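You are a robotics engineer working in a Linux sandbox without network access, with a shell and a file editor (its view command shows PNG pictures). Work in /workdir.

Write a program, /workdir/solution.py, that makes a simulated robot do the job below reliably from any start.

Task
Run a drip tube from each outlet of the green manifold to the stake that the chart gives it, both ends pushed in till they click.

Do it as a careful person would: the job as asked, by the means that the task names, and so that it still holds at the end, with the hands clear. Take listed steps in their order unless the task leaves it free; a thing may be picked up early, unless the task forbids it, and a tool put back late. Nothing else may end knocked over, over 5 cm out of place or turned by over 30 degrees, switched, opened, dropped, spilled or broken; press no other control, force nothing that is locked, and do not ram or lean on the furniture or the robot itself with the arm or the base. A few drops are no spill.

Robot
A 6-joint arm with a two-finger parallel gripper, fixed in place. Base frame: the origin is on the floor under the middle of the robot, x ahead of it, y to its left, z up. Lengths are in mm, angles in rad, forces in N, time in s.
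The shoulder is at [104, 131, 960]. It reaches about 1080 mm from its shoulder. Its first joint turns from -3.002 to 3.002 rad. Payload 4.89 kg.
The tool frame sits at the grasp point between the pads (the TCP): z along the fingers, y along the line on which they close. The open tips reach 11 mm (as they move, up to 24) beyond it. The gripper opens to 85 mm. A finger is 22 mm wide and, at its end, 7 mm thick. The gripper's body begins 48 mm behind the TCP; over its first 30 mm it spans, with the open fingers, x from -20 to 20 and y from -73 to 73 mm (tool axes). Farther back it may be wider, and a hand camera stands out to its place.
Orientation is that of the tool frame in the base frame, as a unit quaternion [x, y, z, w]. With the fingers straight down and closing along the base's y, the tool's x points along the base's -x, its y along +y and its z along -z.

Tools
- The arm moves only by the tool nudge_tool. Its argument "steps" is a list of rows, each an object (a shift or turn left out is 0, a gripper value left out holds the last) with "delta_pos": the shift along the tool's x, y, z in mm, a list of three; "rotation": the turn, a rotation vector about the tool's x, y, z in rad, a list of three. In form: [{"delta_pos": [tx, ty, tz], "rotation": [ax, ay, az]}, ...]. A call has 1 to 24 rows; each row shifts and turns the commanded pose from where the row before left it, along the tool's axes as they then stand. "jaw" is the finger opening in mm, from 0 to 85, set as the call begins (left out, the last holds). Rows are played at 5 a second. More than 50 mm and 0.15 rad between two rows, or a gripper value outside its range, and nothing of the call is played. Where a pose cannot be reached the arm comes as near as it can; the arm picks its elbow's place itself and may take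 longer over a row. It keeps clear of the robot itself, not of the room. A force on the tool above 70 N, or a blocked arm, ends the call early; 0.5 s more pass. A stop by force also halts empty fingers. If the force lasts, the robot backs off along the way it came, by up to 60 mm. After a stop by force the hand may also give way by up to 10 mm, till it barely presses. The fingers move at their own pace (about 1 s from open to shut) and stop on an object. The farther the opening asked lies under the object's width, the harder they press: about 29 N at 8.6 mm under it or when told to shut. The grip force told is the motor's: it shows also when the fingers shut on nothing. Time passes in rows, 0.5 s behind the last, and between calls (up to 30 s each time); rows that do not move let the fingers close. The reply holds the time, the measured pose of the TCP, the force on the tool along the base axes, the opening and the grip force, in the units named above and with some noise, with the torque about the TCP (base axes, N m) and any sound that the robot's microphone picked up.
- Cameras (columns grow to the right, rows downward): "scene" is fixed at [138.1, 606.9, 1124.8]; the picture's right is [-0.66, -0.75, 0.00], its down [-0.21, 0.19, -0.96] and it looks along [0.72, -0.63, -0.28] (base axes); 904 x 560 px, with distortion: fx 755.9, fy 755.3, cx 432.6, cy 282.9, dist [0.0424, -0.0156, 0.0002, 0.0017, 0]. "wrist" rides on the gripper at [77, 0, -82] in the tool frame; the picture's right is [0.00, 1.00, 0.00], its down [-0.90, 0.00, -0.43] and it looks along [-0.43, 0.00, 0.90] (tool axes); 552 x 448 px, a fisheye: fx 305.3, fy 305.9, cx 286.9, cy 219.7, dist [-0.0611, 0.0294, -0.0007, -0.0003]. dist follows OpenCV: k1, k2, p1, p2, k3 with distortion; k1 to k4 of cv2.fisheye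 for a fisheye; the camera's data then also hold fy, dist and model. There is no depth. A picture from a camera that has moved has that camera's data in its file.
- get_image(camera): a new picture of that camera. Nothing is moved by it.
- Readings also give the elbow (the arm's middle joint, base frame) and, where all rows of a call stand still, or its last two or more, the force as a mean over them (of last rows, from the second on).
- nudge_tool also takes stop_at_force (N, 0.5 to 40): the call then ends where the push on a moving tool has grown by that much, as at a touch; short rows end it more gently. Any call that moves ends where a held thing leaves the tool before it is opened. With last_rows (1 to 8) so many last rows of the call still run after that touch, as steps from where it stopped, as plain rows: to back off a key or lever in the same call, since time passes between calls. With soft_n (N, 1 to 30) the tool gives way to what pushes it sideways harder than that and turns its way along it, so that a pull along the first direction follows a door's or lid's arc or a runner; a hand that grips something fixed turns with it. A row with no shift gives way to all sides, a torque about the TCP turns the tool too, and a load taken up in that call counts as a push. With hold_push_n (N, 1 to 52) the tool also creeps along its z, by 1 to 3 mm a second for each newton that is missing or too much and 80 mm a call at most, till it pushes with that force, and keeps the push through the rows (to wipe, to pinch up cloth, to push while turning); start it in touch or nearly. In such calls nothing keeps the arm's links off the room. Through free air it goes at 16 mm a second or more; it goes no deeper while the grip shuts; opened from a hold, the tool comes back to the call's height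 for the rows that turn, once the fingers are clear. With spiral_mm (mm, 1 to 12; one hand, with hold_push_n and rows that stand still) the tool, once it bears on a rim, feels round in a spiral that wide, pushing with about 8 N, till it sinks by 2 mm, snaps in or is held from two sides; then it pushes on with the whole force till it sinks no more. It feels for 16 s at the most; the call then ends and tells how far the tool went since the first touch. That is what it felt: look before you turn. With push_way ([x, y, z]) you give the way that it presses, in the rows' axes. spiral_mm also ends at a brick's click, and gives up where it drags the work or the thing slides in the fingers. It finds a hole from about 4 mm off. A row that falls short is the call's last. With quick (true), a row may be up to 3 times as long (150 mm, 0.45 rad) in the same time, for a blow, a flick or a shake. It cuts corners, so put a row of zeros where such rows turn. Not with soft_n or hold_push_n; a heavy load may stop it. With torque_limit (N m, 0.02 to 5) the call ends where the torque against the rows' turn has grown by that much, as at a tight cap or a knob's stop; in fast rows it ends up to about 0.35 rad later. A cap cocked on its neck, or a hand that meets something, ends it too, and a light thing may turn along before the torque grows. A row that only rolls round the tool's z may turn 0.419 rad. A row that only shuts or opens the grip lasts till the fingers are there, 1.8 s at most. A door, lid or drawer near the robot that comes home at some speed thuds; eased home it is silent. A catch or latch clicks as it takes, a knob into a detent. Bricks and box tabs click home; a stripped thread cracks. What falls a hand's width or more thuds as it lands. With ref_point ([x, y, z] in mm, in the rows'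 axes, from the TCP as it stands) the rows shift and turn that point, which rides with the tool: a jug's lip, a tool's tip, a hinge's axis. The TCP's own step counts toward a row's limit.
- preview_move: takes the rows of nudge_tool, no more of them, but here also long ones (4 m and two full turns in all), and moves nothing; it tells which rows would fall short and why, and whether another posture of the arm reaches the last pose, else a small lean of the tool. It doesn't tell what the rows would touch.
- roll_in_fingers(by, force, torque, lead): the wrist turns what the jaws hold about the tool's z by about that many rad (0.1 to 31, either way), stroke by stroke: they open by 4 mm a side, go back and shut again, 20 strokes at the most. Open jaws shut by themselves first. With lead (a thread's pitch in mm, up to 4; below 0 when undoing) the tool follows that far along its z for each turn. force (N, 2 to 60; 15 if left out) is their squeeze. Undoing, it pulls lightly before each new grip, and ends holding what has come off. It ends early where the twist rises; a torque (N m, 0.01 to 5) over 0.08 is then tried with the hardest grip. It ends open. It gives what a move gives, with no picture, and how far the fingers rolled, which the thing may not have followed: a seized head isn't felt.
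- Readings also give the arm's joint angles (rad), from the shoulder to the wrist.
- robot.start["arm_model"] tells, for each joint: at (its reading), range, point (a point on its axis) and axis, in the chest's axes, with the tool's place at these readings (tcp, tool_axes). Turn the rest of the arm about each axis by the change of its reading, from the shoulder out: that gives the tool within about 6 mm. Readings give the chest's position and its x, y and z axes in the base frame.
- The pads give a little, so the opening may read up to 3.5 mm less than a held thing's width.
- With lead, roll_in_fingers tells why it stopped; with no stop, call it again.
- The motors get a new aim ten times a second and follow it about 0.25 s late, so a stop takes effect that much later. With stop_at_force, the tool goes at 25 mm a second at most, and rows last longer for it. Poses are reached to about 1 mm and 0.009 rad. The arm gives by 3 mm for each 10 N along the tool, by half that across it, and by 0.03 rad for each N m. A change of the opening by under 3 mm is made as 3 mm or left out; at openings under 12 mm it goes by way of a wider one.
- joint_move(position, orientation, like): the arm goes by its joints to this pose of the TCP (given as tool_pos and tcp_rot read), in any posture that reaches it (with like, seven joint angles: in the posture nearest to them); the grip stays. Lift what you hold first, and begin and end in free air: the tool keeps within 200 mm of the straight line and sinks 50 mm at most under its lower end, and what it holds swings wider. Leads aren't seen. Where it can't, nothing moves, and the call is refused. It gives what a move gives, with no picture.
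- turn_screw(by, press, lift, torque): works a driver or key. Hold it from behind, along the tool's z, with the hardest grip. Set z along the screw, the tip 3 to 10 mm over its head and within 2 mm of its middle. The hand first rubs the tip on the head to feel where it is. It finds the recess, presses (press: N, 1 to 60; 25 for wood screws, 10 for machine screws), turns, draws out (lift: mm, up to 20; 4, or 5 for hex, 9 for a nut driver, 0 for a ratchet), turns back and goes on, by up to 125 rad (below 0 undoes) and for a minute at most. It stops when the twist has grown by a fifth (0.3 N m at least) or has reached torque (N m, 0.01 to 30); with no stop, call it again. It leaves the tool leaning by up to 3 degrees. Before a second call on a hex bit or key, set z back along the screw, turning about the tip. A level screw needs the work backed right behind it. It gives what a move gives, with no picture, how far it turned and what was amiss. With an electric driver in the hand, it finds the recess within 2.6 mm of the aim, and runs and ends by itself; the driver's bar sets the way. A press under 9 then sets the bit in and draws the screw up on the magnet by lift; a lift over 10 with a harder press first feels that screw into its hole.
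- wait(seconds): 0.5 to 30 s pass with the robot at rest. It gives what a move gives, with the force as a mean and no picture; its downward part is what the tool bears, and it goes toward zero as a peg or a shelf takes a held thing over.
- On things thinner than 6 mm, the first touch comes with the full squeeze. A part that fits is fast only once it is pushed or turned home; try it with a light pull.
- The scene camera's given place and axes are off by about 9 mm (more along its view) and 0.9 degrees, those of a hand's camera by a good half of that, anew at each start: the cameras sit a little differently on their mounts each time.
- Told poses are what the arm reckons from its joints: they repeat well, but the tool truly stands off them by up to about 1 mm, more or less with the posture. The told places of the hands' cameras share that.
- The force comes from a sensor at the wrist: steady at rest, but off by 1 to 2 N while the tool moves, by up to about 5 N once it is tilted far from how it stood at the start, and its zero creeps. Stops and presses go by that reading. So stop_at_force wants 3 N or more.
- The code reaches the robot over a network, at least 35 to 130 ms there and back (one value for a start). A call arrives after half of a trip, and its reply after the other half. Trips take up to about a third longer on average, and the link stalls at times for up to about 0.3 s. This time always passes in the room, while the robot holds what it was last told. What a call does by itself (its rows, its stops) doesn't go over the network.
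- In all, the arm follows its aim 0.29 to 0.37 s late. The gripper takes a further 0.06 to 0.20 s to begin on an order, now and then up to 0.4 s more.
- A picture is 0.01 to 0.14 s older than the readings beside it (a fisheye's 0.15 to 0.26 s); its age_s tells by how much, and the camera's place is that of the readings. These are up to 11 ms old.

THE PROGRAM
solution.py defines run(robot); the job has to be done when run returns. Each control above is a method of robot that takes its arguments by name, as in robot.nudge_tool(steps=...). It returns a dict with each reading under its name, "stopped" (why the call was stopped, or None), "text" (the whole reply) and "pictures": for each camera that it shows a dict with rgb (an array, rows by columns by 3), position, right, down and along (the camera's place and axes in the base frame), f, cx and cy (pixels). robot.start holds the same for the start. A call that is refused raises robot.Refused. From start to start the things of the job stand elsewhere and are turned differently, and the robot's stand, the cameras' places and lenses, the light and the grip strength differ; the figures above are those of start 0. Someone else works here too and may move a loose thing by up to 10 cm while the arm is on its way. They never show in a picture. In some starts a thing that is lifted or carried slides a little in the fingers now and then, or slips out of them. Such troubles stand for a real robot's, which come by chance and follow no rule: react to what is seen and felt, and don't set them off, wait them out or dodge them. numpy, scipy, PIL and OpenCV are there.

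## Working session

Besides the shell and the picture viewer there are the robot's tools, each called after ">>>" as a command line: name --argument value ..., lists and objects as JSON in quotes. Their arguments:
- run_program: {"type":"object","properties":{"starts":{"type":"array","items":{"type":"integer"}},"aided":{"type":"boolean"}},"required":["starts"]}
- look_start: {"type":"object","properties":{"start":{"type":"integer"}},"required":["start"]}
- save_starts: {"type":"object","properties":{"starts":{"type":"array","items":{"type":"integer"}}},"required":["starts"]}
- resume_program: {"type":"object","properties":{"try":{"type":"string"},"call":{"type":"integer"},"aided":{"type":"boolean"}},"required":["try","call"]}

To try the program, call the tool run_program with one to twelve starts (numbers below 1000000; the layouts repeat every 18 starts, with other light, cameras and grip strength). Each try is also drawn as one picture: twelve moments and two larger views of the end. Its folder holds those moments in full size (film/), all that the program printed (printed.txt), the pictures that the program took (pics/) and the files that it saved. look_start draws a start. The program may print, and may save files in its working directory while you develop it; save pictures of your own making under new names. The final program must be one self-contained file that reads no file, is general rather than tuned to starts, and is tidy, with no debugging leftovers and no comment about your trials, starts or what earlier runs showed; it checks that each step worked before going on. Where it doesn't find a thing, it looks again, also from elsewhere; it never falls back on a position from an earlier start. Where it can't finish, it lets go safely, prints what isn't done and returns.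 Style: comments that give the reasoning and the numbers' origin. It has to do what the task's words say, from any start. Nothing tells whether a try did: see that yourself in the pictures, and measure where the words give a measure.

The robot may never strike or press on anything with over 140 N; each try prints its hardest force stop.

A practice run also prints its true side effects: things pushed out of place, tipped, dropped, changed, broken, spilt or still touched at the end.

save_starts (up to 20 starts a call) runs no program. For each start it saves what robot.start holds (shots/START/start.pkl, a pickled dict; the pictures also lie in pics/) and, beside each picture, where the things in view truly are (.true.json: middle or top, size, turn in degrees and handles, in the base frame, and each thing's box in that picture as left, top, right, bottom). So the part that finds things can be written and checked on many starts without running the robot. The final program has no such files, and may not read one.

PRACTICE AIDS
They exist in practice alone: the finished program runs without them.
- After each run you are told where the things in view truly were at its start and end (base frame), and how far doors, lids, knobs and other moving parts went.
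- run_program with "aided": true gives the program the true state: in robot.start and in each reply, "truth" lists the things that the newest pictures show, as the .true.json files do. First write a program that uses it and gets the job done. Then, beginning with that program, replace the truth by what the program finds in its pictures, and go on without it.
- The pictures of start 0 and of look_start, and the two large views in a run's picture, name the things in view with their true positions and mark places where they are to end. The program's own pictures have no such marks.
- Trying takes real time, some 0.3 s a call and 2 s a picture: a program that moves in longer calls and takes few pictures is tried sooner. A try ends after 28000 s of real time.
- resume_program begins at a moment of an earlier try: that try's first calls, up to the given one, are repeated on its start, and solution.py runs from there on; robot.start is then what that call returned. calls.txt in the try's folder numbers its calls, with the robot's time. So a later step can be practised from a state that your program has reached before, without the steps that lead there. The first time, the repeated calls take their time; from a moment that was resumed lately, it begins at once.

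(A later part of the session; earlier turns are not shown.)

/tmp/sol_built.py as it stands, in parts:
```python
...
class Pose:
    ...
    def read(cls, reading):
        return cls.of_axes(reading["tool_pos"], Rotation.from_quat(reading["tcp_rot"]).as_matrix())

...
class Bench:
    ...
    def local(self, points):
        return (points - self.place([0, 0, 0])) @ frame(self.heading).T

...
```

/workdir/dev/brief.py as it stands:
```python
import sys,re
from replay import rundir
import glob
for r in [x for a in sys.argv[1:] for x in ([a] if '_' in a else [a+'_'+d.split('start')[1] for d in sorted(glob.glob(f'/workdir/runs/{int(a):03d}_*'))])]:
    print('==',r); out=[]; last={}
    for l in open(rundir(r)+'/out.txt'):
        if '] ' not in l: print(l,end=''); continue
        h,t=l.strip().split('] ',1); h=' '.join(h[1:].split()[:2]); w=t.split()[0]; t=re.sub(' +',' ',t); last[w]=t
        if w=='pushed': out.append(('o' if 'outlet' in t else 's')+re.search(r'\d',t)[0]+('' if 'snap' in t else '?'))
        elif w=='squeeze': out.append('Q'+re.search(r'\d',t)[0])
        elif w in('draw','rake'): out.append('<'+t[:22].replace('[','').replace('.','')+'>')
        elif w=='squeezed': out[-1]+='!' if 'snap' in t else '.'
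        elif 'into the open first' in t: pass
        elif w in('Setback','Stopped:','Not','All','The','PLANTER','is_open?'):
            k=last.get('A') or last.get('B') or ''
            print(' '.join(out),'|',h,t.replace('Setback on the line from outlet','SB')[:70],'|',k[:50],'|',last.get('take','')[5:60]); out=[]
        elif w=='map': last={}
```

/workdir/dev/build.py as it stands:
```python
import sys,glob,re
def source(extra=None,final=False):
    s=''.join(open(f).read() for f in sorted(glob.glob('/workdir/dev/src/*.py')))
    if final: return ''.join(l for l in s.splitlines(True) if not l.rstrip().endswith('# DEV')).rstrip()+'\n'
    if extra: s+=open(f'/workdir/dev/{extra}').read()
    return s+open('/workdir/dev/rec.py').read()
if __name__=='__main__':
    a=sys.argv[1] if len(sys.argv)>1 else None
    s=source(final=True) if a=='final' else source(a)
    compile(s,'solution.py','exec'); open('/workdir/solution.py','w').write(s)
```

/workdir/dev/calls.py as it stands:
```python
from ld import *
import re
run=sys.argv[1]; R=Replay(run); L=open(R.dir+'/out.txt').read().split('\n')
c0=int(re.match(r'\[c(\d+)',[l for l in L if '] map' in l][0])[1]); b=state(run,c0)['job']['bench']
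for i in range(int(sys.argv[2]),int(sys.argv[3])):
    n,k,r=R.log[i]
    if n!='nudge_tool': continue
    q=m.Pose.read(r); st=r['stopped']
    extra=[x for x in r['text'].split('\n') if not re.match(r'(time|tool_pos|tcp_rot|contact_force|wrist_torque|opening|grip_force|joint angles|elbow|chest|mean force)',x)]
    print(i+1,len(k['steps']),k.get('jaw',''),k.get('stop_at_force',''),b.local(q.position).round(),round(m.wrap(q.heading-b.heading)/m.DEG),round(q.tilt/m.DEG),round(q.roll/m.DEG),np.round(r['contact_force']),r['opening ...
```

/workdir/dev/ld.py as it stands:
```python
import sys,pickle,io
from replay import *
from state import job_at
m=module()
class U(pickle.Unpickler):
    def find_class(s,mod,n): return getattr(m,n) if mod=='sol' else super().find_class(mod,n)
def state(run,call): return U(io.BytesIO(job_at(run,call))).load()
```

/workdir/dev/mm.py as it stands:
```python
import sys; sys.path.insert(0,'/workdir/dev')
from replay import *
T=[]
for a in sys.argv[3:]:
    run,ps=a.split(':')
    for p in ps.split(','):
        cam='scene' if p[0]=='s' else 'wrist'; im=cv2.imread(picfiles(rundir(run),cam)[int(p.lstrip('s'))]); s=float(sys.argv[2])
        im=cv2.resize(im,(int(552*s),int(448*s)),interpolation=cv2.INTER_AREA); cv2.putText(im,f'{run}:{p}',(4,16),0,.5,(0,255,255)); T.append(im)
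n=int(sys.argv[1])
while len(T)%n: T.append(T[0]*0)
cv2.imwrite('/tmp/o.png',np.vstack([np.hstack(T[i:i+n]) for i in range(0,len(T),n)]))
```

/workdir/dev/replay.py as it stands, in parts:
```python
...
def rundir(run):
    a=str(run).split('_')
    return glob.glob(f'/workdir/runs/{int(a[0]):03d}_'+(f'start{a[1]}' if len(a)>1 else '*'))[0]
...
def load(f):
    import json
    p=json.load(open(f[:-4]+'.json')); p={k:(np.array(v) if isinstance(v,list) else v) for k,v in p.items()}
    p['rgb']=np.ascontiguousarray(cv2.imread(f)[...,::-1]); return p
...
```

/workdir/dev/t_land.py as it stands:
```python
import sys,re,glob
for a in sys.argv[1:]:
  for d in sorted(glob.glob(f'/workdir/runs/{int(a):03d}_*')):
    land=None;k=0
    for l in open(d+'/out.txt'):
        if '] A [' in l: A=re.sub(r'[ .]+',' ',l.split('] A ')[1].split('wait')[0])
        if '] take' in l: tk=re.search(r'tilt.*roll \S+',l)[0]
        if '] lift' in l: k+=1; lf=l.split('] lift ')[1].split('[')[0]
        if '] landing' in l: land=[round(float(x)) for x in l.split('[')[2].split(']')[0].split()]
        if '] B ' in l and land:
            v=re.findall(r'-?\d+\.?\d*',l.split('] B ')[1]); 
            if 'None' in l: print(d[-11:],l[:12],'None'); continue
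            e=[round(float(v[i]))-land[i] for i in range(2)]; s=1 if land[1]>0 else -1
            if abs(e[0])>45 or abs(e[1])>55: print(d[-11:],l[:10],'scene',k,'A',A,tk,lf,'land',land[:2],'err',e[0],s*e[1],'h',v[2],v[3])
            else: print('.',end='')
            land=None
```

```bash
cd /workdir/dev; python3 brief.py 35 | cut -c1-260; python3 t_land.py 35
```

```text
== 35_19
o4 s4? o1 s1 o2 s2? o3 s3? | c463 p107 is_open? the stake of line 3 |  | 
 | c463 p107 The tube has come out of the stake of line 3. |  | 
s3? | c521 p119 is_open? the stake of line 3 |  | 
 | c521 p119 The tube has come out of the stake of line 3. |  | 
s3? | c588 p131 is_open? the stake of line 3 |  | 
 | c588 p131 The tube has come out of the stake of line 3. |  | 
s3? | c662 p137 SB 3: the connector did not go in. | B (array([-165., -319., 6.]), -76) [ 9.79 159.82 3 | True 12.8 [0.22 0. 0.91] tilt 4 roll 0 collar -19.5
s3? | c748 p154 is_open? the stake of line 3 |  | 
 | c748 p154 The tube has come out of the stake of line 3. |  | 
s3? | c815 p166 is_open? the stake of line 3 |  | 
 | c815 p166 The tube has come out of the stake of line 3. |  | 
s3? | c872 p178 is_open? the stake of line 3 |  | 
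 | c872 p178 The tube has come out of the stake of line 3. |  | 
s3? o5 s5 | c1048 p210 Not done: no tube has clicked into the stake of line 4, the stake of l |  | 
== 35_20
o4 s4? o1 s1? o2 s2? <draw 0 0  -77 -220 > o3 s3? | c432 p109 SB 3: the connector did not go in. | B (array([-194., -308., 6.]), -82) [ 2.97 17.36 22 | True 12.8 [-1.3 0. 1.2] tilt 4 roll 0 collar -19.25
s3? o5 s5? o6 s6? | c664 p162 SB 6: the connector did not go in. | B (array([-205., -408., 6.]), -83) [2.54] | False 12.8 [-1.41 0. 0.44] tilt 4 roll 0 collar -19.75
s6? | c709 p173 SB 6: the connector did not go in. | B (array([-161., -420., 6.]), -79) [ 2.23 1144.34  | True 12.8 [-0.88 -0. 1.2 ] tilt 4 roll 0 collar -20.0
s6? | c755 p184 SB 6: the connector did not go in. | B (array([-220., -420., 6.]), -90) [2.5] | True 12.8 [-0.7 0. 1.19] tilt 4 roll 0 collar -19.75
s6? | c801 p195 SB 6: the connector did not go in. | B (array([-175., -420., 6.]), -83) [2.66] | True 12.8 [-0.22 -0. 1.13] tilt 4 roll 0 collar -19.5
 | c819 p201 is_open? the stake of line 3 |  | 
s6? | c849 p207 SB 6: the connector did not go in. | B (array([-220., -420., 6.]), -90) [ 2.44 6762.89] | True 12.8 [0.21 0. 1.18] tilt 4 roll 0 collar -19.75
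 | c867 p213 is_open? the stake of line 3 |  | 
<draw 9 35 -178 -386> | c896 p222 is_open? the stake of line 3 |  | 
<draw 9 35 -219 -385> | c925 p231 is_open? the stake of line 3 |  | 
Q4..! | c957 p242 is_open? the stake of line 3 |  | 
<draw 15 51 -178 -370> | c986 p251 is_open? the stake of line 3 |  | 
<draw 17 51 -218 -368> | c1015 p260 is_open? the stake of line 3 |  | 
<draw 19 67 -178 -354> | c1044 p269 is_open? the stake of line 3 |  | 
<draw 21 67 -220 -353> | c1073 p278 is_open? the stake of line 3 |  | 
<draw 22 83 -178 -339> | c1102 p287 is_open? the stake of line 3 |  | 
<draw 21 83 -217 -337> | c1131 p296 is_open? the stake of line 3 |  | 
<draw 25 99 -179 -324> | c1160 p305 is_open? the stake of line 3 |  | 
 | c1160 p305 Not done: no tube has clicked into the stake of line 1, the stake of l |  | 
== 35_24
o4 s4 o1 s1? o2 s2? <draw 0 0  -44 -143 > <draw 31 123 -51 201> o3 s3? | c493 p125 SB 5: the fingers did not get hold of one thing alone. | A [-83. 148. 6.] [-131. -288. 6.] 33 0 wait 1 [1,  | True 0.0 [-0.5 -0. 9.5] tilt 14 roll 0 collar None
 | c524 p133 SB 5: the hand was stopped on its way. | A [-130. -285. 6.] [-81. 153. 6.] 13 0 wait 0 [0,  | False 12.9 [ 0.39 -0. -1.7 ] tilt 4 roll 0 collar -20.5
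 | c558 p141 SB 5: the hand was stopped on its way. | A [-164. -327. 11.] [-259. -253. 6.] -116 0 wait 2 | False 12.9 [ 0.05 -0. -1.19] tilt 4 roll 0 collar -21.2
 | c592 p149 SB 5: the hand was stopped on its way. | A [-124. -364. 12.] [-261. -266. 6.] -118 0 wait 2 | False 12.9 [-0.4 -0. -1.56] tilt 14 roll 0 collar -22.7
 | c626 p157 SB 5: the hand was stopped on its way. | A [-167. -359. 11.] [-267. -304. 11.] -117 0 wait  | False 12.9 [ 0.21 -0. -2.05] tilt 4 roll 0 collar -22.0
 | c660 p165 SB 5: the hand was stopped on its way. | A [-201. -367. 11.] [-261. -327. 11.] -114 0 wait  | False 12.9 [ 0.79 0. -1.94] tilt 4 roll 0 collar -21.0
 | c682 p172 SB 5: the hand was stopped on its way down. | A [-148. -402. 11.] [-276. -271. 6.] -118 0 wait 2 | 
Q1! | c737 p188 SB 5: the hand was stopped on its way. | A [-260. 218. 6.] [-245. -205. 6.] 76 0 wait 2 [2, | True 12.9 [0.69 0. 0.99] tilt 4 roll 0 collar -19.5
 | c773 p196 SB 5: the hand was stopped on its way. | A [-232. 280. 6.] [-226. -177. 6.] -127 0 wait 2 [ | True 12.9 [-0.32 0. 0.95] tilt 4 roll 0 collar -18.5
 | c809 p204 SB 5: the hand was stopped on its way. | A [-191. 281. 6.] [-220. -175. 6.] -131 0 wait 2 [ | True 12.9 [-0.31 -0. 0.85] tilt 4 roll 0 collar -18.75
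 | c845 p212 SB 5: the hand was stopped on its way. | A [-230. -178. 6.] [-231. 279. 6.] 73 0 wait 2 [2, | True 12.9 [ 1. -0. 0.84] tilt 4 roll 0 collar -18.5
 | c880 p220 SB 5: the hand was stopped on its way. | A [-224. -320. 6.] [-141. -184. 6.] 72 0 wait 2 [2 | True 12.9 [-0. 0. 0.78] tilt 4 roll 0 collar -19.5
 | c914 p228 SB 5: the hand was stopped on its way. | A [-271. -321. 6.] [-117. -323. 6.] 86 0 wait 2 [2 | True 12.9 [0.31 0. 0.71] tilt 4 roll 0 collar -20.0
 | c931 p233 Not done: no tube has clicked into the stake of line 2, the stake of l |  | 
== 35_25
o4 s4 o1 s1? o2 s2? o3 s3? o5 s5 <rake 10 -38 -76 2]> | c575 p140 SB 6: the connector has slid in the fingers. | A [ -84. -370. 6.] [-45. 82. 6.] 33 0 wait 1 [1] | True 12.8 [ 0.11 -0. 2.34] tilt 24 roll 5 collar -17.75
o6 s6? Q1! Q2! Q3! Q6! | c784 p198 All lines are run, and every end has clicked. |  | 
== 35_26
o4 s4? <draw 0 0 -27 249 6> o1 s1 o2 s2? o3 s3? o5 s5? o6 s6? Q4! Q2! Q3! Q5! Q6! | c761 p196 All lines are run, and every end has clicked. |  | 
== 35_29
o4 s4? o1 s1? o2 s2? o3 s3 o5 s5 o6 s6? Q4! Q1! Q2! Q6! | c724 p180 All lines are run, and every end has clicked. |  | 
== 35_32
o4 s4 o1 s1 o2 s2 <draw 0 0  -75 -199 > o3 s3 o5 s5 o6 s6 | c640 p156 All lines are run, and every end has clicked. |  | 
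== 35_33
o4 s4 o1 s1 o2 s2? o3 s3? o5 s5? o6 s6 Q2! Q3! Q5! | c693 p172 All lines are run, and every end has clicked. |  | 
.............................035_start29 [c284 p74  scene 3 A [-205 274 6 ] [-0 45 6 ] 20 0  tilt 4 roll 0 True 12.8  land [-189, 384] err -59 -95 h 6. 180
......035_start32 [c403 p103 scene 4 A [-136 -241 6 ] [-51 209 6 ] -161 0  tilt 4 roll 0 True 12.9  land [-189, -312] err -53 0 h 6. -92
.035_start32 [c596 p145 scene 6 A [-250 247 6 ] [-274 -195 6 ] 750 0  tilt 4 roll 0 True 12.9  land [-189, -420] err -64 -15 h 6. -92
......
```

```bash
cd /workdir/dev && cat plog.py; python3 - <<'E'
import re
for run,pat,n in(('19','line 3',4),('20','line [36]',4)):
    L=open(f'/workdir/runs/035_start{run}/out.txt').read().split('\n'); k=0
    for i,l in enumerate(L):
        if re.search('pushed the stake of '+pat,l):
            k+=1
            print(run,re.sub(' +',' ',L[i-3][:90]),'|',L[i-2].split('line')[-1][:40],'|',re.sub(' +',' ',l.split('line')[-1]))
            if k<=n:
                lg=eval(L[i-1].split('log ')[1].split('#')[0]); print('     ',' '.join(f"{'t' if e[1] else ''}{e[2]}:{e[5]}" for e in lg), L[i-1].split('#')[1], 'lat',lg[-1][3:5],lg[-1][6:])
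E
python3 calls.py 35_24 519 526 130 | cut -c1-250; python3 calls.py 35_24 680 683 130 | cut -c1-250
```

```text
import sys,re
from replay import rundir
for r in sys.argv[1:]:
    name=None; n=0
    for l in open(rundir(r)+'/out.txt'):
        if 'before' in l: name=l.split('] ')[0]+'] '+' '.join(l.split('] ')[1].split()[1:6])
        if '  log' in l:
            L=eval(l.split('log',1)[1].split('#')[0])
            print(r,name[:40],' '.join(f"{e[2]:.0f}:{e[5]:.0f}{'t' if e[1] else ''}" for e in L)); n+=1
            if n>15: break
        if 'pushed' in l or 'Trying' in l and n<16: print('      ',l.split('] ',1)[1].strip()[:70])
19 [c408 p99 967s] planter [-0.1-0.j -0. -0.1j -0.1+0.1j] -0.0 |  3 0.25 [ 0.06 -0.17  0.  ] |  3 7.9 slid 1.75 [ 7.01 -1.15 0.63] [3.35 0.46 0.59]
      2.0:2.1 2.4:5.3 2.9:7.6 t3.9:7.5 t4.2:8.7 t4.3:11.8 t4.1:8.7 t4.4:11.7 t4.2:8.7 t4.5:10.9 t4.4:11.7 t5.5:6.8 5.5:9.1 t5.9:11.6 t5.8:8.6 t6.1:11.3 t6.0:11.1 t7.2:6.9 7.2:8.8 t7.9:8.3  -20 20 lat (-0.1, 0.0) (0.5, -0.7)
19 [c478 p111 1146s] planter [ 0.1+0.2j 0.2+0.2j -0.3+0.8j] -0.1 |  3 0.0 [ 0.33 -0.16  0.  ] |  3 7.7 slid 1.0 [ 7.6 -1.86 1.16] [2.84 0.9 0.27]
      1.5:0.2 2.4:4.5 2.7:6.5 3.4:9.1 t4.0:6.8 4.0:10.3 t4.5:10.0 t5.4:6.2 5.5:10.2 t5.8:9.4 t6.8:5.7 6.9:9.9 t7.3:9.9 t7.5:9.4 t7.7:10.4  -20 20 lat (-0.2, 0.0) (1.1, -1.1)
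19 [c536 p123 1280s] planter [0.5-0.1j 0.6-0.4j 0.5-0.2j] 0.0 |  3 0.5 [0.06 0.09 0.  ] |  3 7.2 slid 1.5 [ 5.26 -0.74 0.41] [2.85 0.61 1.12]
      1.7:0.1 2.6:5.2 2.9:8.0 t3.6:8.3 t4.0:8.7 t4.1:10.9 t4.2:11.0 t5.1:6.7 5.2:10.4 t5.8:8.2 t6.1:10.9 t6.1:10.6 t6.2:10.8 t6.2:11.1 t6.2:10.8 t6.8:8.3 t7.1:10.6 t7.2:10.9  -20 20 lat (0.1, -0.4) (0.2, -0.4)
19 [c603 p135 1450s] planter [-0.2+0.j -0.2-0.1j -0.5+0.3j] -0.1 |  3 -0.25 [ 0.62 -0.01  0.  ] |  3 5.5 slid 0.25 [4.08 0.37 0.74] [ 2.62 -0.02 -0.25]
      1.8:0.5 2.9:3.9 3.4:6.9 3.5:8.1 t4.4:8.2 t4.9:7.9 t5.0:11.0 t5.0:10.0 t5.1:11.2 t5.1:10.4 t5.2:10.5 t5.2:11.0 t5.2:10.1 t5.3:10.4 t5.3:11.0 t5.4:10.5 t5.4:10.9 t5.5:10.8 t5.5:9.9 t5.6:11.8 t5.3:10.4 t5.3:11.0 t5.4:9.9 t5.4:10.3 t5.3:10.3 t5.4:11.0 t5.5:10.3 t5.5:11.1  -20 20 lat (0.1, -0.5) (-0.9, -1.1)
19 [c694 p146 1712s] planter [0.8+0.3j 0.7+0.j 0.4+0.4j] -0.1 |  3 0.25 [-0.   -0.02  0.  ] |  3 7.5 slid 1.5 [8.05 1. 0.21] [3.69 0.68 1.02]
19 [c763 p158 1890s] planter [0.3-0.1j 0.3-0.3j 0.3-0.2j] -0.0 |  3 0.0 [-0.02  0.04  0.  ] |  3 8.2 slid 2.5 [ 6.38 -0.25 0.7 ] [1.71 1.29 0.98]
19 [c830 p170 2059s] planter [-0. +0.2j 0. +0.1j -0.2+0.4j] -0.1 |  3 0.5 [0.3  0.11 0.  ] |  3 7.9 slid 2.25 [ 7.66 -0.05 0.08] [2.55 0.25 1.16]
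19 [c887 p182 2196s] planter [-0.1-0.j -0.3+0.1j -0.1+0.3j] 0.0 |  3 0.25 [0.69 0.03 0.  ] |  3 6.7 slid 1.75 [7.74 0.11 0.6 ] [0.19 0.62 2.99]
20 [c412 p107 927s] planter [-0.1-0.1j -0.2+0.3j -0.3+0.7j] -0.1 |  3 0.25 [ 0.17 -0.08  0.  ] |  3 4.8 slid 0.0 [13.98 2.44 0.43] [ 0.22 -1.7 1.47]
      1.6:0.7 3.2:2.9 4.7:6.6 4.8:7.0 t7.5:0.1 7.5:6.3 8.8:6.3 10.3:6.5 10.7:6.3 12.4:5.9 12.9:6.3 14.5:5.7  -20 20 lat (3.0, 0.4) (-2.3, 0.7)
20 [c464 p118 1040s] planter [-1.2+1.2j -0.8+1.1j -0.3+1.6j] 0.4 |  3 0.5 [0.24 0.1  0.  ] |  3 8.3 slid 1.0 [12.45 1.08 2.3 ] [1.01 0.54 0.16]
      1.2:2.4 4.0:3.1 4.4:4.5 5.0:6.2 5.4:7.1 t7.5:-0.6 7.5:5.7 8.3:7.6 t10.6:3.4 11.1:5.9 12.4:6.1 13.1:6.5  -20 20 lat (1.5, 1.6) (-2.1, -0.8)
20 [c650 p160 1448s] planter [4.7-0.3j] 0.0 |  6 0.25 [0.33 0.04 0.  ] |  6 0.0 slid 0.0 [13.46 -0.14 -0.5 ] [1.78 1.59 0.63]
      1.9:0.5 3.8:1.3 5.7:1.7 7.4:1.7 10.0:1.4 11.9:2.0 14.1:1.8  -20 20 lat (-0.2, -0.8) (1.1, 0.9)
20 [c695 p171 1544s] planter [9.6+0.7j] 0.0 |  6 0.0 [ 0.59 -0.48  0.  ] |  6 0.0 slid 0.0 [13.44 0. 0. ] [ 1.62 0.61 -0.04]
      2.1:0.4 3.7:1.2 6.0:1.8 7.9:1.6 10.2:1.8 11.7:1.9 13.9:1.9  -20 20 lat (-0.3, -0.2) (0.8, -0.1)
20 [c741 p182 1644s] planter [9.7+0.1j] 0.0 |  6 0.5 [ 0.3  -0.13  0.  ] |  6 0.0 slid 0.5 [13.72 0. 0. ] [0.77 0.09 3.77]
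20 [c787 p193 1740s] planter [9.3+0.1j] 0.0 |  6 0.0 [0.54 0.01 0.  ] |  6 0.0 slid 0.5 [13.9 0. 0. ] [-0.36 -0.22 5.95]
20 [c835 p205 1842s] planter [4.8+0.j] 0.0 |  6 0.25 [ 0.42 -0.32  0.  ] |  6 0.0 slid 0.5 [14. 0. 0.] [-0.19 1.07 2.29]
520 24  6 [-130. -132.  240.] -42 17 0 [ 1. -1. -0.] 12.9 [-1.1  0.3  0.   1.7  2.3  1.5 -0.4] joints allow a turn about the tool's z of: [3.316, -2.618]
521 24  6 [-130.   20.  425.] -20 40 0 [ 0. -2. -1.] 12.9 [-1.1 -0.2  0.   2.   2.3  1.1 -0.7] joints allow a turn about the tool's z of: [3.665, -2.269]
522 21  6 [-130.  153.  586.] 0 60 0 [-0. -3. -2.] 12.9 [-1.2 -0.5  0.   1.9  1.9  0.6 -1. ] joints allow a turn about the tool's z of: [4.014, -1.92]
524 24   [-152. -378.  584.] 0 60 0 [-0. -2. -1.] 12.9 [-1.5  0.9  0.   0.   1.1  0.5 -1.4] out of reach, approached as far as the arm can: row 20 (row 20: joint 3 at its end (1 is at the shoulder); short by 17.0 mm and 0.
525 24  5 [-161. -339.  352.] -47 31 0 [ 0. -1.  0.] 12.9 [-1.3  0.5  0.   1.2  2.2  1.3 -0.4] joints allow a turn about the tool's z of: [3.491, -2.618]
526 22  5 [-170. -305.  138.] -90 4 0 [1. 0. 1.] 12.9 [-1.2  0.8  0.   1.2  2.   1.6  0.3] joints allow a turn about the tool's z of: [2.618, -3.316]
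682 2 22.0  [-154. -411.  165.] -107 -7 0 [ 0. -0.  0.] 22.1 [-1.2  1.3  0.   0.1  1.3  1.5  0.6] out of reach, approached as far as the arm can: row 2 (row 2: joint 3 at its end (1 is at the shoulder); short by 5.0 mm and 0.017
683 21 22.0  [-164. -340.  263.] 0 6 0 [ 0. -1.  1.] 22.1 [-1.2  0.8  0.   0.8  1.7  1.5 -1.3] joints allow a turn about the tool's z of: [4.189, -1.745]
```

```bash
cd /workdir/dev && cat > plog.py <<'E'
import re,sys
from replay import rundir
run,pat=sys.argv[1:3]
L=open(rundir(run)+'/out.txt').read().split('\n'); k=0
for i,l in enumerate(L):
    if re.search('pushed '+pat,l):
        k+=1
        if len(sys.argv)>3 and k>int(sys.argv[3]): break
        print(re.sub(' +',' ',L[i-3][:90]),'|',re.sub(' +',' ',l.split('pushed')[-1].replace('the stake of line','s')))
        lg=eval(L[i-1].split('log ')[1].split('#')[0]); print('     ',' '.join(f"{'t' if e[1] else ''}{e[2]}:{e[5]}" for e in lg), L[i-1].split('#')[1], 'lat',lg[-1][3:5],lg[-1][6:])
E
python3 plog.py 35_20 'the stake of line [1245]'; python3 plog.py 35_20 'outlet [56]'; python3 plog.py 35_19 'the stake of line [1245]'; python3 plog.py 35_29 'the stake'; grep -h 'squeeze the' /workdir/runs/035_start2[0569]/out.txt | cut -c1-100; python3 mm.py 3 0.9 35_20:160,161,162,171,205,s6
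```

```text
[c106 p36 229s] planter [0.2+0.3j 0.3+0.7j 0. -0.3j] -0.1 |  s 4 11.2 slid 0.25 [12.62 -1.48 -0.37] [1.73 1.6 0.73]
      1.8:0.9 3.2:3.4 3.8:5.7 4.2:6.8 4.9:8.3 t7.2:4.3 7.3:8.1 t8.3:3.7 8.5:6.5 9.6:7.7 t11.2:4.6 11.2:8.3 t13.2:3.7  -20 20 lat (-1.6, -0.1) (1.9, 1.8)
[c202 p57 454s] planter [2.9-2.2j 1.2-2.j ] 1.4 |  s 1 9.4 slid -0.25 [ 8.68 -0.46 -0.42] [0.84 0.33 1.18]
      1.6:0.8 3.1:3.9 3.6:5.1 4.3:7.0 5.1:7.1 t6.6:3.7 6.7:8.2 t8.3:4.8 8.3:8.3 t9.4:7.9  -20 20 lat (-0.4, -0.3) (0.2, 1.0)
[c295 p78 668s] planter [0.2-0.4j] 0.0 |  s 2 7.9 slid -0.25 [7.17 0.22 0.86] [-2.02 -0.97 0.76]
      1.9:1.3 3.1:4.9 3.5:6.0 3.7:6.6 4.5:8.1 t6.8:3.9 6.8:7.3 t7.9:7.4  -20 20 lat (-0.1, -0.1) (-0.0, -1.2)
[c559 p139 1249s] planter [3.3+1.4j 1.3+1.7j] -1.6 |  s 5 10.0 slid 0.5 [12.1 0.76 -0.91] [ 0.86 -0.22 0.34]
      2.3:0.2 3.6:1.7 4.3:5.0 4.8:6.2 6.0:7.7 t8.3:0.1 8.4:6.9 10.0:7.2 t12.5:1.0  -20 20 lat (0.1, -0.8) (0.1, 2.4)
[c512 p128 1154s] landing [-203. -384.15 6.5 ] |  outlet 5 snap 12.5 slid 1.25 [12.16 0.23 -1.32] [ 0.38 -0.04 0.51]
      1.9:0.4 3.2:2.4 4.8:5.1 6.6:6.5 7.4:10.0 8.5:13.3 9.1:17.2 12.5:13.2  -10 12 lat (0.2, -1.6) (0.2, 0.5)
[c604 p149 1358s] landing [-188. -420.12 6.5 ] |  outlet 6 snap 9.5 slid -0.25 [12.86 0.13 0.8 ] [1.09 0.35 0.16]
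      1.5:-0.0 3.6:1.4 5.0:3.0 7.3:3.3 8.5:6.7 9.5:8.6 12.0:5.5  -10 2 lat (0.1, -0.0) (0.0, -0.5)
[c111 p36 253s] planter [0. +0.6j 0. +1.1j 0.2+0.2j] -0.0 |  s 4 7.7 slid 0.25 [ 6.77 0.08 -1.48] [ 0.78 0.04 -1.34]
      1.5:1.9 2.7:4.4 3.7:5.1 5.2:3.7 5.3:7.7 t6.4:4.9 6.4:8.5 t7.1:9.4 t7.5:9.4 t8.1:12.2 t7.7:9.0  -20 20 lat (-0.2, -0.7) (-0.7, 0.9)
[c213 p57 508s] planter [-0.1-0.4j -0.2-0.3j] 0.1 |  s 1 snap 10.1 slid -0.5 [11.23 -0.41 -1.86] [0.36 0.14 0.55]
      1.7:2.0 2.9:3.2 3.2:4.8 5.7:3.9 5.9:5.4 6.1:6.4 6.9:8.6 t8.0:7.5 t10.1:3.5 10.1:8.4 t12.0:3.8  -20 20 lat (-0.0, -1.3) (0.1, -0.2)
[c307 p78 725s] planter [-0.3-0.5j] 0.0 |  s 2 8.9 slid 0.25 [ 7.78 -0.47 0.77] [0.46 0.04 0.68]
      2.3:0.4 3.2:3.6 3.5:6.0 3.7:7.0 t5.0:7.3 t5.2:7.1 t5.6:9.9 t5.8:8.4 t7.4:3.4 7.4:10.7 t8.0:6.9 8.1:10.8 t8.5:10.4 t8.9:10.0  -20 20 lat (0.6, -0.0) (-0.4, 0.6)
[c1015 p203 2527s] planter [0.5-0.2j 0.2-0.j ] -0.2 |  s 5 snap 11.1 slid -0.25 [12.56 0.42 -0.09] [1.11 0.13 0.86]
      1.6:0.3 3.2:2.8 4.6:5.9 6.2:3.6 6.8:6.0 7.1:7.1 t8.2:5.7 8.3:7.3 t10.7:3.4 11.1:7.4 t12.6:3.6  -20 20 lat (0.2, -0.3) (0.6, 2.4)
[c106 p36 236s] planter [-0. +0.2j -0.1+0.2j -0.1-0.3j] -0.0 |  s 4 8.6 slid -0.25 [ 8.91 0.14 -0.43] [ 1.19 -0.19 0.64]
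      1.8:0.4 2.7:4.2 3.2:6.2 3.7:8.2 t4.7:7.2 t6.7:4.6 6.6:5.2 6.6:9.4 t7.6:7.2 t7.9:7.8 t8.4:10.6 t8.6:7.3  -20 20 lat (0.1, -0.4) (-0.0, 0.5)
[c203 p57 477s] planter [0.4-0.3j 0.2-0.3j] 0.2 |  s 1 10.1 slid 0.5 [ 9.35 -0.49 -0.24] [ 1.17 -0.22 0.5 ]
      2.0:1.1 2.8:4.8 3.1:6.8 3.9:8.6 t5.9:5.2 6.1:8.5 t8.2:2.1 8.3:8.1 t9.3:8.0 t9.9:9.2 t10.1:8.6  -20 20 lat (0.4, -0.1) (0.9, 0.1)
[c300 p78 716s] planter [0.5-0.1j] 0.0 |  s 2 10.3 slid 0.25 [11.21 0.1 -2.26] [ 1.72 -1.76 0.96]
      1.2:1.8 2.8:2.6 4.4:5.3 5.7:3.9 6.1:6.8 6.4:8.3 t7.8:5.1 7.9:9.4 t9.1:8.7 t10.2:5.6 10.3:9.0 t11.5:6.0  -14 20 lat (0.6, -1.7) (-1.0, 0.8)
[c396 p99 938s] planter [-0.2-0.2j -0.2+0.2j -0.4+0.6j] -0.0 |  s 3 snap 9.7 slid 0.0 [12.15 0.8 0.19] [-0.81 2.39 0.62]
      2.1:0.9 3.8:3.3 4.6:4.9 4.6:5.1 6.3:5.2 6.3:5.3 7.1:8.4 t8.3:5.9 8.3:10.2 t9.7:2.6 9.7:9.4 t12.5:2.8  -20 20 lat (0.4, 0.1) (1.6, 1.8)
[c495 p120 1162s] planter [0.4-0.1j 0.4-0.1j] 0.0 |  s 5 snap 8.5 slid 0.0 [10.6 0.85 -0.4 ] [1.54 0.12 0.99]
      1.8:1.1 3.3:3.0 5.4:3.8 6.2:5.0 6.6:5.8 7.3:8.6 t8.6:6.1 8.5:8.8 t11.1:3.6 11.1:6.8  -20 20 lat (0.3, -0.1) (1.0, 0.1)
[c587 p141 1366s] planter [-0.3-0.3j] 0.0 |  s 6 10.5 slid 1.0 [9.61 0.92 0.08] [-0.83 2.85 0.94]
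      1.7:0.4 3.0:4.5 3.5:6.7 3.7:7.8 t4.3:8.2 t4.9:8.4 t5.3:8.7 t7.4:3.9 7.4:8.0 t9.0:3.7 9.0:10.2 t9.4:6.3 9.6:10.8 t10.5:8.9  -20 20 lat (-0.2, -0.2) (0.3, -0.7)
[c927 p232 2031s] squeeze the stake of line 4 [-25.41   0.14   0.  ] -0.3 0.98 lean -8
[c689 p167 1602s] squeeze the stake of line 1 [-22.89   1.61   0.  ] -1.9 0.97 lean 8
[c713 p175 1652s] squeeze the stake of line 2 [-21.75   2.73   0.  ] -1.9 0.93 lean 13
[c740 p183 1708s] squeeze the stake of line 3 [-23.72  -0.91   0.  ] 0.6 0.98 lean -8
[c763 p191 1755s] squeeze the stake of line 6 [-19.4   -2.73   0.  ] 1.4 0.98 lean -8
[c641 p157 1453s] squeeze the stake of line 4 [-24.43   1.84   0.  ] -0.2 0.97 lean -8
[c665 p165 1503s] squeeze the stake of line 2 [-27.52  -1.41   0.  ] 3.4 0.96 lean -8
[c689 p173 1552s] squeeze the stake of line 3 [-25.08  -1.04   0.  ] 0.9 0.97 lean -8
[c713 p181 1602s] squeeze the stake of line 5 [-21.86  -3.08   0.  ] 2.7 0.98 lean -8
[c738 p189 1654s] squeeze the stake of line 6 [-18.46  -5.08   0.  ] 2.3 0.98 lean -8
[c628 p149 1460s] squeeze the stake of line 4 [-26.84   0.25   0.  ] 0.6 0.97 lean -8
[c652 p157 1514s] squeeze the stake of line 1 [-28.09  -0.25   0.  ] 0.3 0.97 lean -8
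[c676 p165 1565s] squeeze the stake of line 2 [-31.04  -3.59   0.  ] 3.6 0.97 lean -8
[c699 p173 1614s] squeeze the stake of line 6 [-25.5    0.42   0.  ] -2.0 0.97 lean -8
```

View /tmp/o.png

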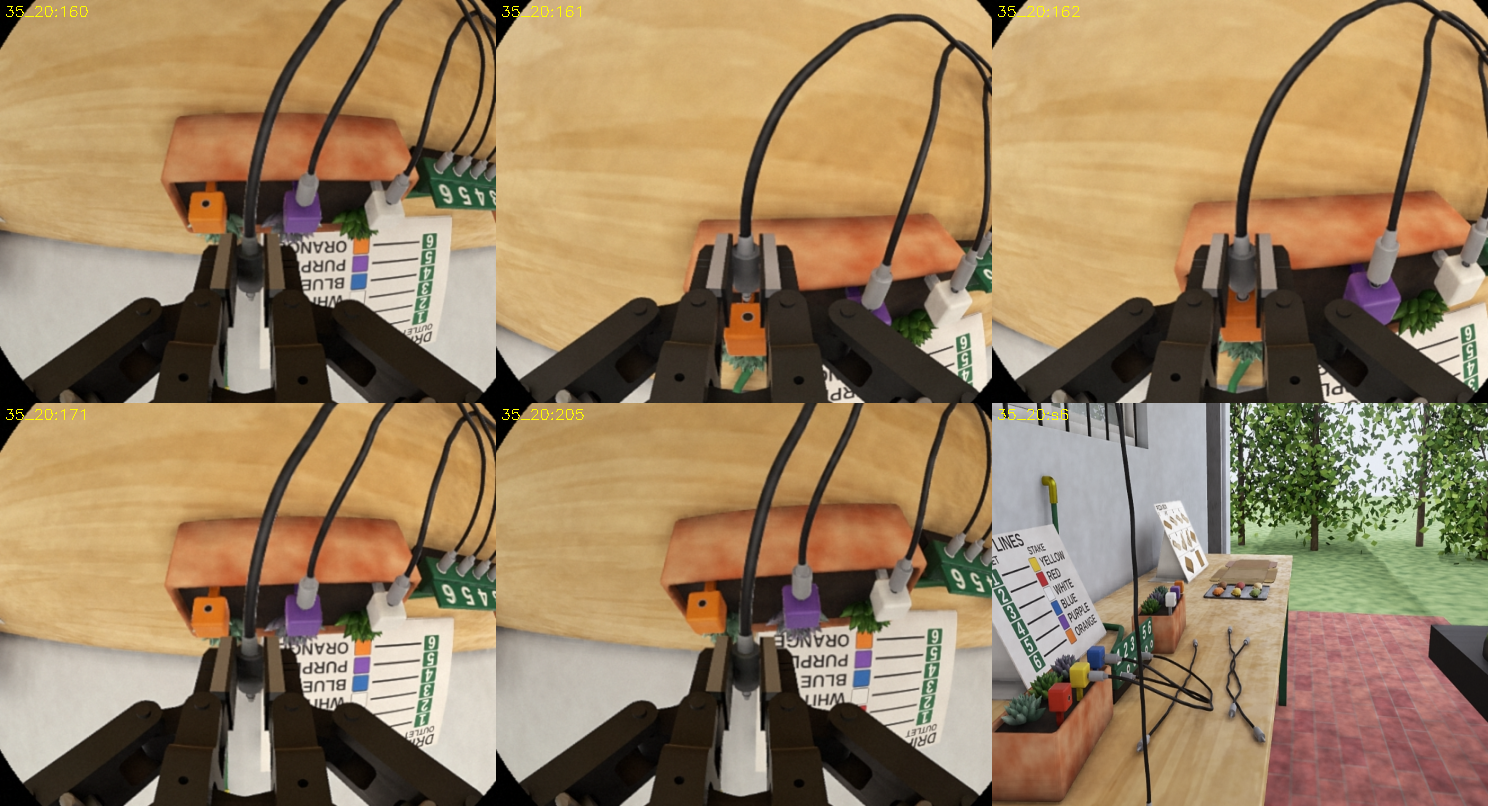

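```bash
cd /workdir/dev; python3 - <<'E'
import re,glob
for d in sorted(glob.glob('/workdir/runs/0*')):
    try: L=open(d+'/out.txt').read().split('\n')
    except: continue
    seq=[];hit=False
    for i,l in enumerate(L):
        if '  log' in l:
            try: lg=eval(l.split('log ')[1].split('#')[0]); F=[e[5] for e in lg]
            except Exception: continue
            nm=[x for x in L[max(0,i-3):i+2] if 'stake' in x]
            if nm and lg:
                low=lg[-1][2]>12.5 and 'snap' not in L[i+1]
                seq.append(('*' if low else '')+f"s{re.search('line (.)',nm[-1])[1] if 'line' in nm[-1] else ''}:{max(F):.0f}/{len(F)}"); hit|=low
        if '] squeeze ' in l: seq.append('Q')
        if '] planter' in l: seq.append(re.sub(' +','',l.split('planter')[1].split(']')[0])+']')
    if hit: print(d[14:],' '.join(seq)[:700])
from ld import *
b=state('35_20',45)['job']['bench']; print([b.local(s.position).round().tolist() for s in b.stakes]); print(b.local(np.array([[820,-239,832],[835,-309,832]])))
E
ls /workdir/shots | head -3; python3 -c "
import json,glob
for t in json.load(open(glob.glob('/workdir/shots/2/pics/*scene*.true.json')[0])) if isinstance(json.load(open(glob.glob('/workdir/shots/2/pics/*scene*.true.json')[0])),list) else json.load(open(glob.glob('/workdir/shots/2/pics/*scene*.true.json')[0])).get('things'):
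    if 'plant' in str(t): print(t)"
```

```text
017_start0 [-0.4-0.3j-0.3-0.3j-0.2-0.1j] *s4:10/15 *s4:5/10 [14.3-0.8j9.7-0.6j19.2-1.1j] *s4:4/12 *s4:5/9 *s4:5/8 [18.7-0.3j12.3-0.6j25.1-0.2j] *s4:6/16 *s4:6/7 *s4:6/11 [26.5+0.3j16.4-1.j36.4+1.4j] [-0.3-0.4j-0.5-0.4j-0.2-0.4j]
017_start11 [-0.2+0.3j-0.1+0.6j-0.4-0.1j] s4:10/16 *s4:12/15 *s4:10/9 [-17.-4.8j-12.-4.7j-21.7-4.7j] [-0.2-0.1j0.+0.2j-0.6-0.1j] *s4:3/10 [12.7-1.2j7.8-1.j17.5-1.j] *s4:4/10 [13.7-0.j8.6-0.2j18.7+0.4j] *s4:3/10 [13.6+0.6j8.5-0.j18.4+1.3j] *s4:4/10 [12.2+1.8j7.5+1.j16.7+2.9j] *s4:4/10 [13.8+3.1j9.+2.j18.5+4.2j] *s4:4/10 [13.9+3.8j8.6+2.2j19.+5.8j] *s4:4/10 [12.3+4.6j7.9+2.8j16.4+6.2j] *s4:4/10 [11.3+4.4j6.9+2.2j15.5+6.8j] [0.1-0.4j0.1-0.4j0.1-0.2j] *s4:7/15 *s4:14/15 s4:16/13 [6.7+11.j1.4+7.7j] s1:7/12 [1.5+2.1j] *s2:5/14 [14.3+11.6j] [0.3+0.2j] [0.3+0.1j]
017_start2 [-0.+0.2j0.1+0.6j-0.4-0.3j] s4:7/9 [1.5-0.7j0.9-0.4j] s1:9/14 [0.4-0.2j] *s2:7/12 *s2:6/6 *s2:6/5 [-76.8+41.5j]
033_start13 [-0.-0.j-0.1+0.2j0.+0.j] *s4:11/17 [3.8-0.j2.4-0.9j] s1:11/14 [0.1+0.2j] s2:8/13 [-0.-0.j-0.1+0.1j-0.3+0.1j] *s3:11/17 [1.3+4.3j-0.4+3.1j] s5:12/16
034_start21 [0.1+0.j0.+0.1j-0.+0.j] s4:10/12 [-0.2-0.1j-0.3-0.2j] s1:10/9 [0.2-0.1j] s2:7/8 [-0.1+0.1j-0.+0.4j-0.+0.5j] s3:11/14 [0.7+0.1j0.3+0.1j] s5:10/9 [0.7-0.1j] *s6:10/14 Q Q Q
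035_start20 [0.2+0.3j0.3+0.7j0.-0.3j] *s4:8/13 [2.9-2.2j1.2-2.j] s1:8/10 [0.2-0.4j] s2:8/8 [-0.1-0.1j-0.2+0.3j-0.3+0.7j] *s3:7/12 [-1.2+1.2j-0.8+1.1j-0.3+1.6j] *s3:8/12 [3.3+1.4j1.3+1.7j] s5:8/9 [4.7-0.3j] *s6:2/7 [9.6+0.7j] *s6:2/7 [9.7+0.1j] *s6:1/7 [9.3+0.1j] *s6:1/7 [4.8+0.j] *s6:1/7 Q
035_start24 [-0.+0.3j-0.1+0.5j-0.1+0.1j] s4:9/9 [-0.1-0.4j-0.3-0.5j] s1:10/11 [0.9+0.j] *s2:9/14 [-0.1-0.j-0.-0.1j-0.1+0.1j] *s3:8/13 Q
[[-24.0, 261.0, 102.0], [-31.0, 332.0, 102.0], [-30.0, -200.0, 102.0], [-18.0, 189.0, 102.0], [-21.0, -272.0, 102.0], [-12.0, -343.0, 102.0]]
[[ -16.91 -200.06  101.79]
 [   2.96 -268.84  101.79]]
0
1
10
```

```bash
cd /workdir/dev && python3 - <<'E'
from replay import *
import re
def show(run,a,n):
    s,log=pickle.load(open(rundir(run)+'/log.pkl','rb'))
    f0=np.array(log[a-2][2].get('mean force',log[a-2][2]['contact_force']))
    print(run,a,' '.join(f"{len(k['steps'])}r:{(f0-r.get('mean force',f0))[0]:.1f}>{(f0-r['contact_force'])[0]:.1f}/z{(f0-r['contact_force'])[2]:.0f}" for nm,k,r in log[a:a+n] if nm=='nudge_tool'))
for a,n in((412,14),(464,14),(559,10),(650,14),(695,9),(741,9)): show('35_20',a,n)
for run in('17_11','17_0','17_2'):
    L=open(rundir(run)+'/out.txt').read().split('\n')
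    for l in [l for l in L if 'before the stake' in l][:4]: show(run,int(re.match(r'\[c(\d+)',l)[1]),16)
E
grep -o '.\{60\}lanter.\{200\}' /workdir/shots/2/pics/*scene*.true.json | head -3; python3 -c "
import json,glob
d=json.load(open(glob.glob('/workdir/shots/2/pics/*scene*.true.json')[0])); d=d if isinstance(d,list) else d.get('things',d); print(sorted({str(t.get('name',t.get('kind'))) for t in d})); print([t for t in d if 'trough' in str(t) or 'pot' in str(t)][:2])"
```

```text
35_20 412 13r:-0.8>-0.6/z-2 3r:0.0>-0.6/z-1 4r:0.0>0.3/z-0 4r:2.2>2.2/z-1 4r:5.9>5.9/z-3 4r:6.3>6.4/z-2 24r:0.0>-0.6/z-1 3r:-0.6>-0.9/z-1 4r:5.6>5.8/z-2 4r:5.7>5.9/z-2 4r:5.8>6.1/z-2 4r:5.6>5.5/z-2 4r:5.2>5.2/z-1
35_20 464 13r:-1.0>-0.9/z-1 3r:0.0>-0.7/z0 4r:1.4>2.2/z-1 4r:2.1>1.7/z-3 4r:3.5>3.3/z-3 4r:5.2>5.5/z-3 4r:6.1>6.2/z-4 24r:0.0>-1.6/z-1 3r:-1.4>-1.6/z-1 4r:4.8>5.2/z-2 4r:6.7>6.5/z-4 24r:0.0>2.3/z1 3r:2.4>2.3/z1
35_20 559 13r:-0.8>-0.6/z-1 4r:0.0>0.2/z-1 4r:-0.6>-0.0/z-0 4r:0.9>1.5/z1 4r:4.3>4.5/z2 4r:5.5>5.6/z1 4r:6.9>7.1/z0 24r:0.0>-0.1/z3 3r:-0.7>-0.9/z3
35_20 650 13r:-1.2>-0.9/z-1 4r:0.0>-0.5/z-0 4r:-0.7>-0.2/z-0 4r:0.1>0.2/z-0 4r:0.5>0.7/z2 4r:0.5>0.3/z2 4r:0.1>-0.2/z3 4r:0.8>0.8/z3 4r:0.6>0.6/z-0 7r:0.5>0.6/z-1 8r:0.0>-1.8/z-0 6r:0.0>-1.4/z-0
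35_20 695 13r:-0.5>-0.6/z-1 4r:0.0>0.1/z-1 4r:-0.0>-0.1/z-0 4r:0.7>0.9/z1 4r:1.3>1.4/z-0 4r:1.1>0.8/z-1 4r:1.3>1.2/z-1 4r:1.4>1.5/z-1
35_20 741 13r:-0.3>-0.5/z-2 3r:0.0>0.3/z-1 4r:-0.7>-1.2/z-1 4r:0.7>0.9/z-0 4r:0.6>0.7/z-0 4r:0.6>0.6/z2 4r:0.5>0.5/z2 4r:0.4>0.4/z2
17_11 130 3r:0.0>1.2/z0 3r:3.3>3.6/z4 3r:7.6>7.6/z2 18r:7.7>8.0/z1 18r:6.4>6.4/z2 18r:7.4>8.8/z3 18r:-0.6>-0.6/z4 18r:4.6>5.2/z4 18r:7.6>7.6/z2 18r:8.2>7.5/z2 18r:7.1>7.4/z3 18r:8.9>9.1/z3 18r:8.7>9.5/z4 18r:8.8>8.7/z3 18r:9.5>9.5/z3 18r:9.6>9.9/z3
17_11 221 4r:0.0>0.4/z-0 3r:2.3>2.7/z0 3r:2.6>2.8/z0 3r:2.9>2.9/z-1 3r:2.7>2.9/z-0 3r:3.0>3.1/z1 3r:2.3>2.4/z1 3r:3.4>3.5/z0 3r:3.0>3.1/z0 3r:2.8>2.8/z-0 3r:3.0>3.2/z2 3r:-0.3>-0.6/z1 13r:0.0>-0.4/z0 20r:0.0>-0.6/z1 12r:0.0>-0.5/z0 2r:-0.7>-0.8/z0
17_11 267 3r:0.0>0.6/z0 3r:1.5>0.9/z0 3r:2.7>2.5/z-0 3r:3.2>3.3/z-1 3r:2.9>3.0/z0 3r:3.2>3.2/z-0 3r:3.3>3.5/z1 3r:3.7>3.9/z2 3r:3.0>3.1/z3 3r:3.0>3.1/z2 3r:2.3>1.6/z3 3r:0.6>0.6/z0 13r:0.0>-0.2/z-0 20r:0.0>-0.1/z-0 12r:0.0>0.0/z-1 2r:0.2>0.2/z-0
17_11 312 4r:0.0>-0.4/z-0 3r:0.6>0.3/z-0 3r:2.7>2.7/z-0 3r:2.5>2.5/z-1 3r:2.3>2.3/z-1 3r:2.5>2.7/z-0 3r:1.4>0.4/z0 3r:2.6>2.7/z0 3r:3.3>3.5/z0 3r:2.5>2.4/z-1 3r:2.0>1.9/z-1 3r:-0.3>-0.3/z0 13r:0.0>-0.3/z-0 18r:0.0>-0.4/z-0 12r:0.0>-0.7/z-0 2r:-0.5>-0.5/z-1
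17_0 108 4r:0.0>0.0/z-0 3r:1.5>1.6/z-2 3r:3.6>3.4/z-3 3r:5.1>5.4/z-3 3r:5.4>5.3/z-3 3r:9.7>9.7/z-2 15r:2.3>2.4/z-1 15r:5.1>5.2/z-2 15r:2.8>2.7/z0 15r:4.5>4.2/z0 15r:4.0>2.1/z0 15r:4.9>5.2/z1 15r:4.4>4.4/z3 15r:1.8>1.8/z3 15r:2.4>2.3/z4 15r:-0.4>-0.1/z5
17_0 175 3r:0.0>-0.2/z-0 3r:0.0>0.4/z-0 3r:2.4>2.6/z-0 3r:2.0>2.2/z-0 3r:3.8>3.7/z-0 3r:4.0>4.1/z-0 3r:3.7>3.8/z-1 3r:4.4>4.3/z-0 3r:4.1>4.2/z-0 3r:4.2>4.0/z-0 3r:3.9>4.2/z-1 3r:4.5>4.4/z-1 3r:4.4>4.4/z-1 3r:-3.5>-3.0/z0 7r:2.6>2.5/z-1
17_0 248 4r:0.0>0.2/z-0 3r:0.7>0.2/z-1 3r:2.2>2.5/z-0 3r:2.2>2.2/z-1 3r:4.4>4.3/z-1 3r:4.0>4.0/z-1 3r:4.3>4.2/z-0 3r:4.6>4.6/z-0 3r:4.6>4.5/z-1 3r:4.4>4.3/z-1 3r:4.8>4.9/z-0 3r:4.4>4.4/z-0 3r:5.0>4.8/z-1 3r:5.4>5.6/z-1 3r:6.1>6.1/z-1 11r:3.7>3.9/z-0
17_0 361 3r:0.0>-0.0/z1 3r:0.4>-0.0/z-0 3r:2.0>2.1/z-1 3r:2.9>3.0/z0 3r:4.3>3.9/z1 3r:4.3>4.1/z-0 3r:4.5>4.3/z0 3r:4.4>4.5/z1 3r:6.5>6.9/z-1 18r:2.2>3.8/z0 18r:3.0>3.5/z1 18r:1.6>3.6/z-2 18r:2.8>2.9/z0 18r:0.0>1.0/z-2 13r:0.0>0.1/z1 3r:0.2>0.6/z0
17_2 145 3r:0.0>0.8/z0 3r:1.8>1.8/z4 3r:2.9>2.8/z3 3r:4.7>4.6/z3 3r:3.7>3.6/z4 3r:7.0>7.3/z4 18r:3.7>4.0/z5 18r:0.7>-0.2/z6 18r:-0.6>-0.9/z6 3r:5.9>6.4/z4 3r:6.3>6.1/z4 7r:3.2>3.2/z4 2r:0.6>0.4/z1 3r:0.0>0.2/z0 1r:0.0>0.2/z1
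17_2 233 3r:0.0>0.6/z0 3r:2.3>2.9/z-1 3r:6.1>6.7/z-3 18r:0.3>-0.8/z-0 18r:2.4>3.9/z-1 18r:9.2>8.5/z-2 18r:6.6>6.3/z-1 18r:8.2>7.2/z-1 18r:6.8>7.3/z-0 18r:6.5>7.3/z-0 18r:6.3>6.4/z-1 18r:5.1>5.1/z-1 18r:6.5>6.1/z-0 18r:5.1>6.4/z-1 3r:9.3>10.1/z-1 3r:9.9>9.9/z-1
17_2 326 4r:0.0>-0.1/z1 3r:3.3>4.0/z1 3r:7.3>7.5/z1 18r:2.9>3.2/z2 18r:3.6>3.8/z1 18r:4.5>4.7/z1 18r:3.5>3.5/z1 18r:6.5>6.8/z1 18r:3.3>3.6/z1 18r:3.6>4.2/z2 18r:2.1>2.1/z1 18r:3.6>2.2/z1 18r:3.9>3.8/z2 3r:-3.0>-3.1/z3 7r:3.6>3.5/z2
['drip tube', 'tube connector']
[]
```

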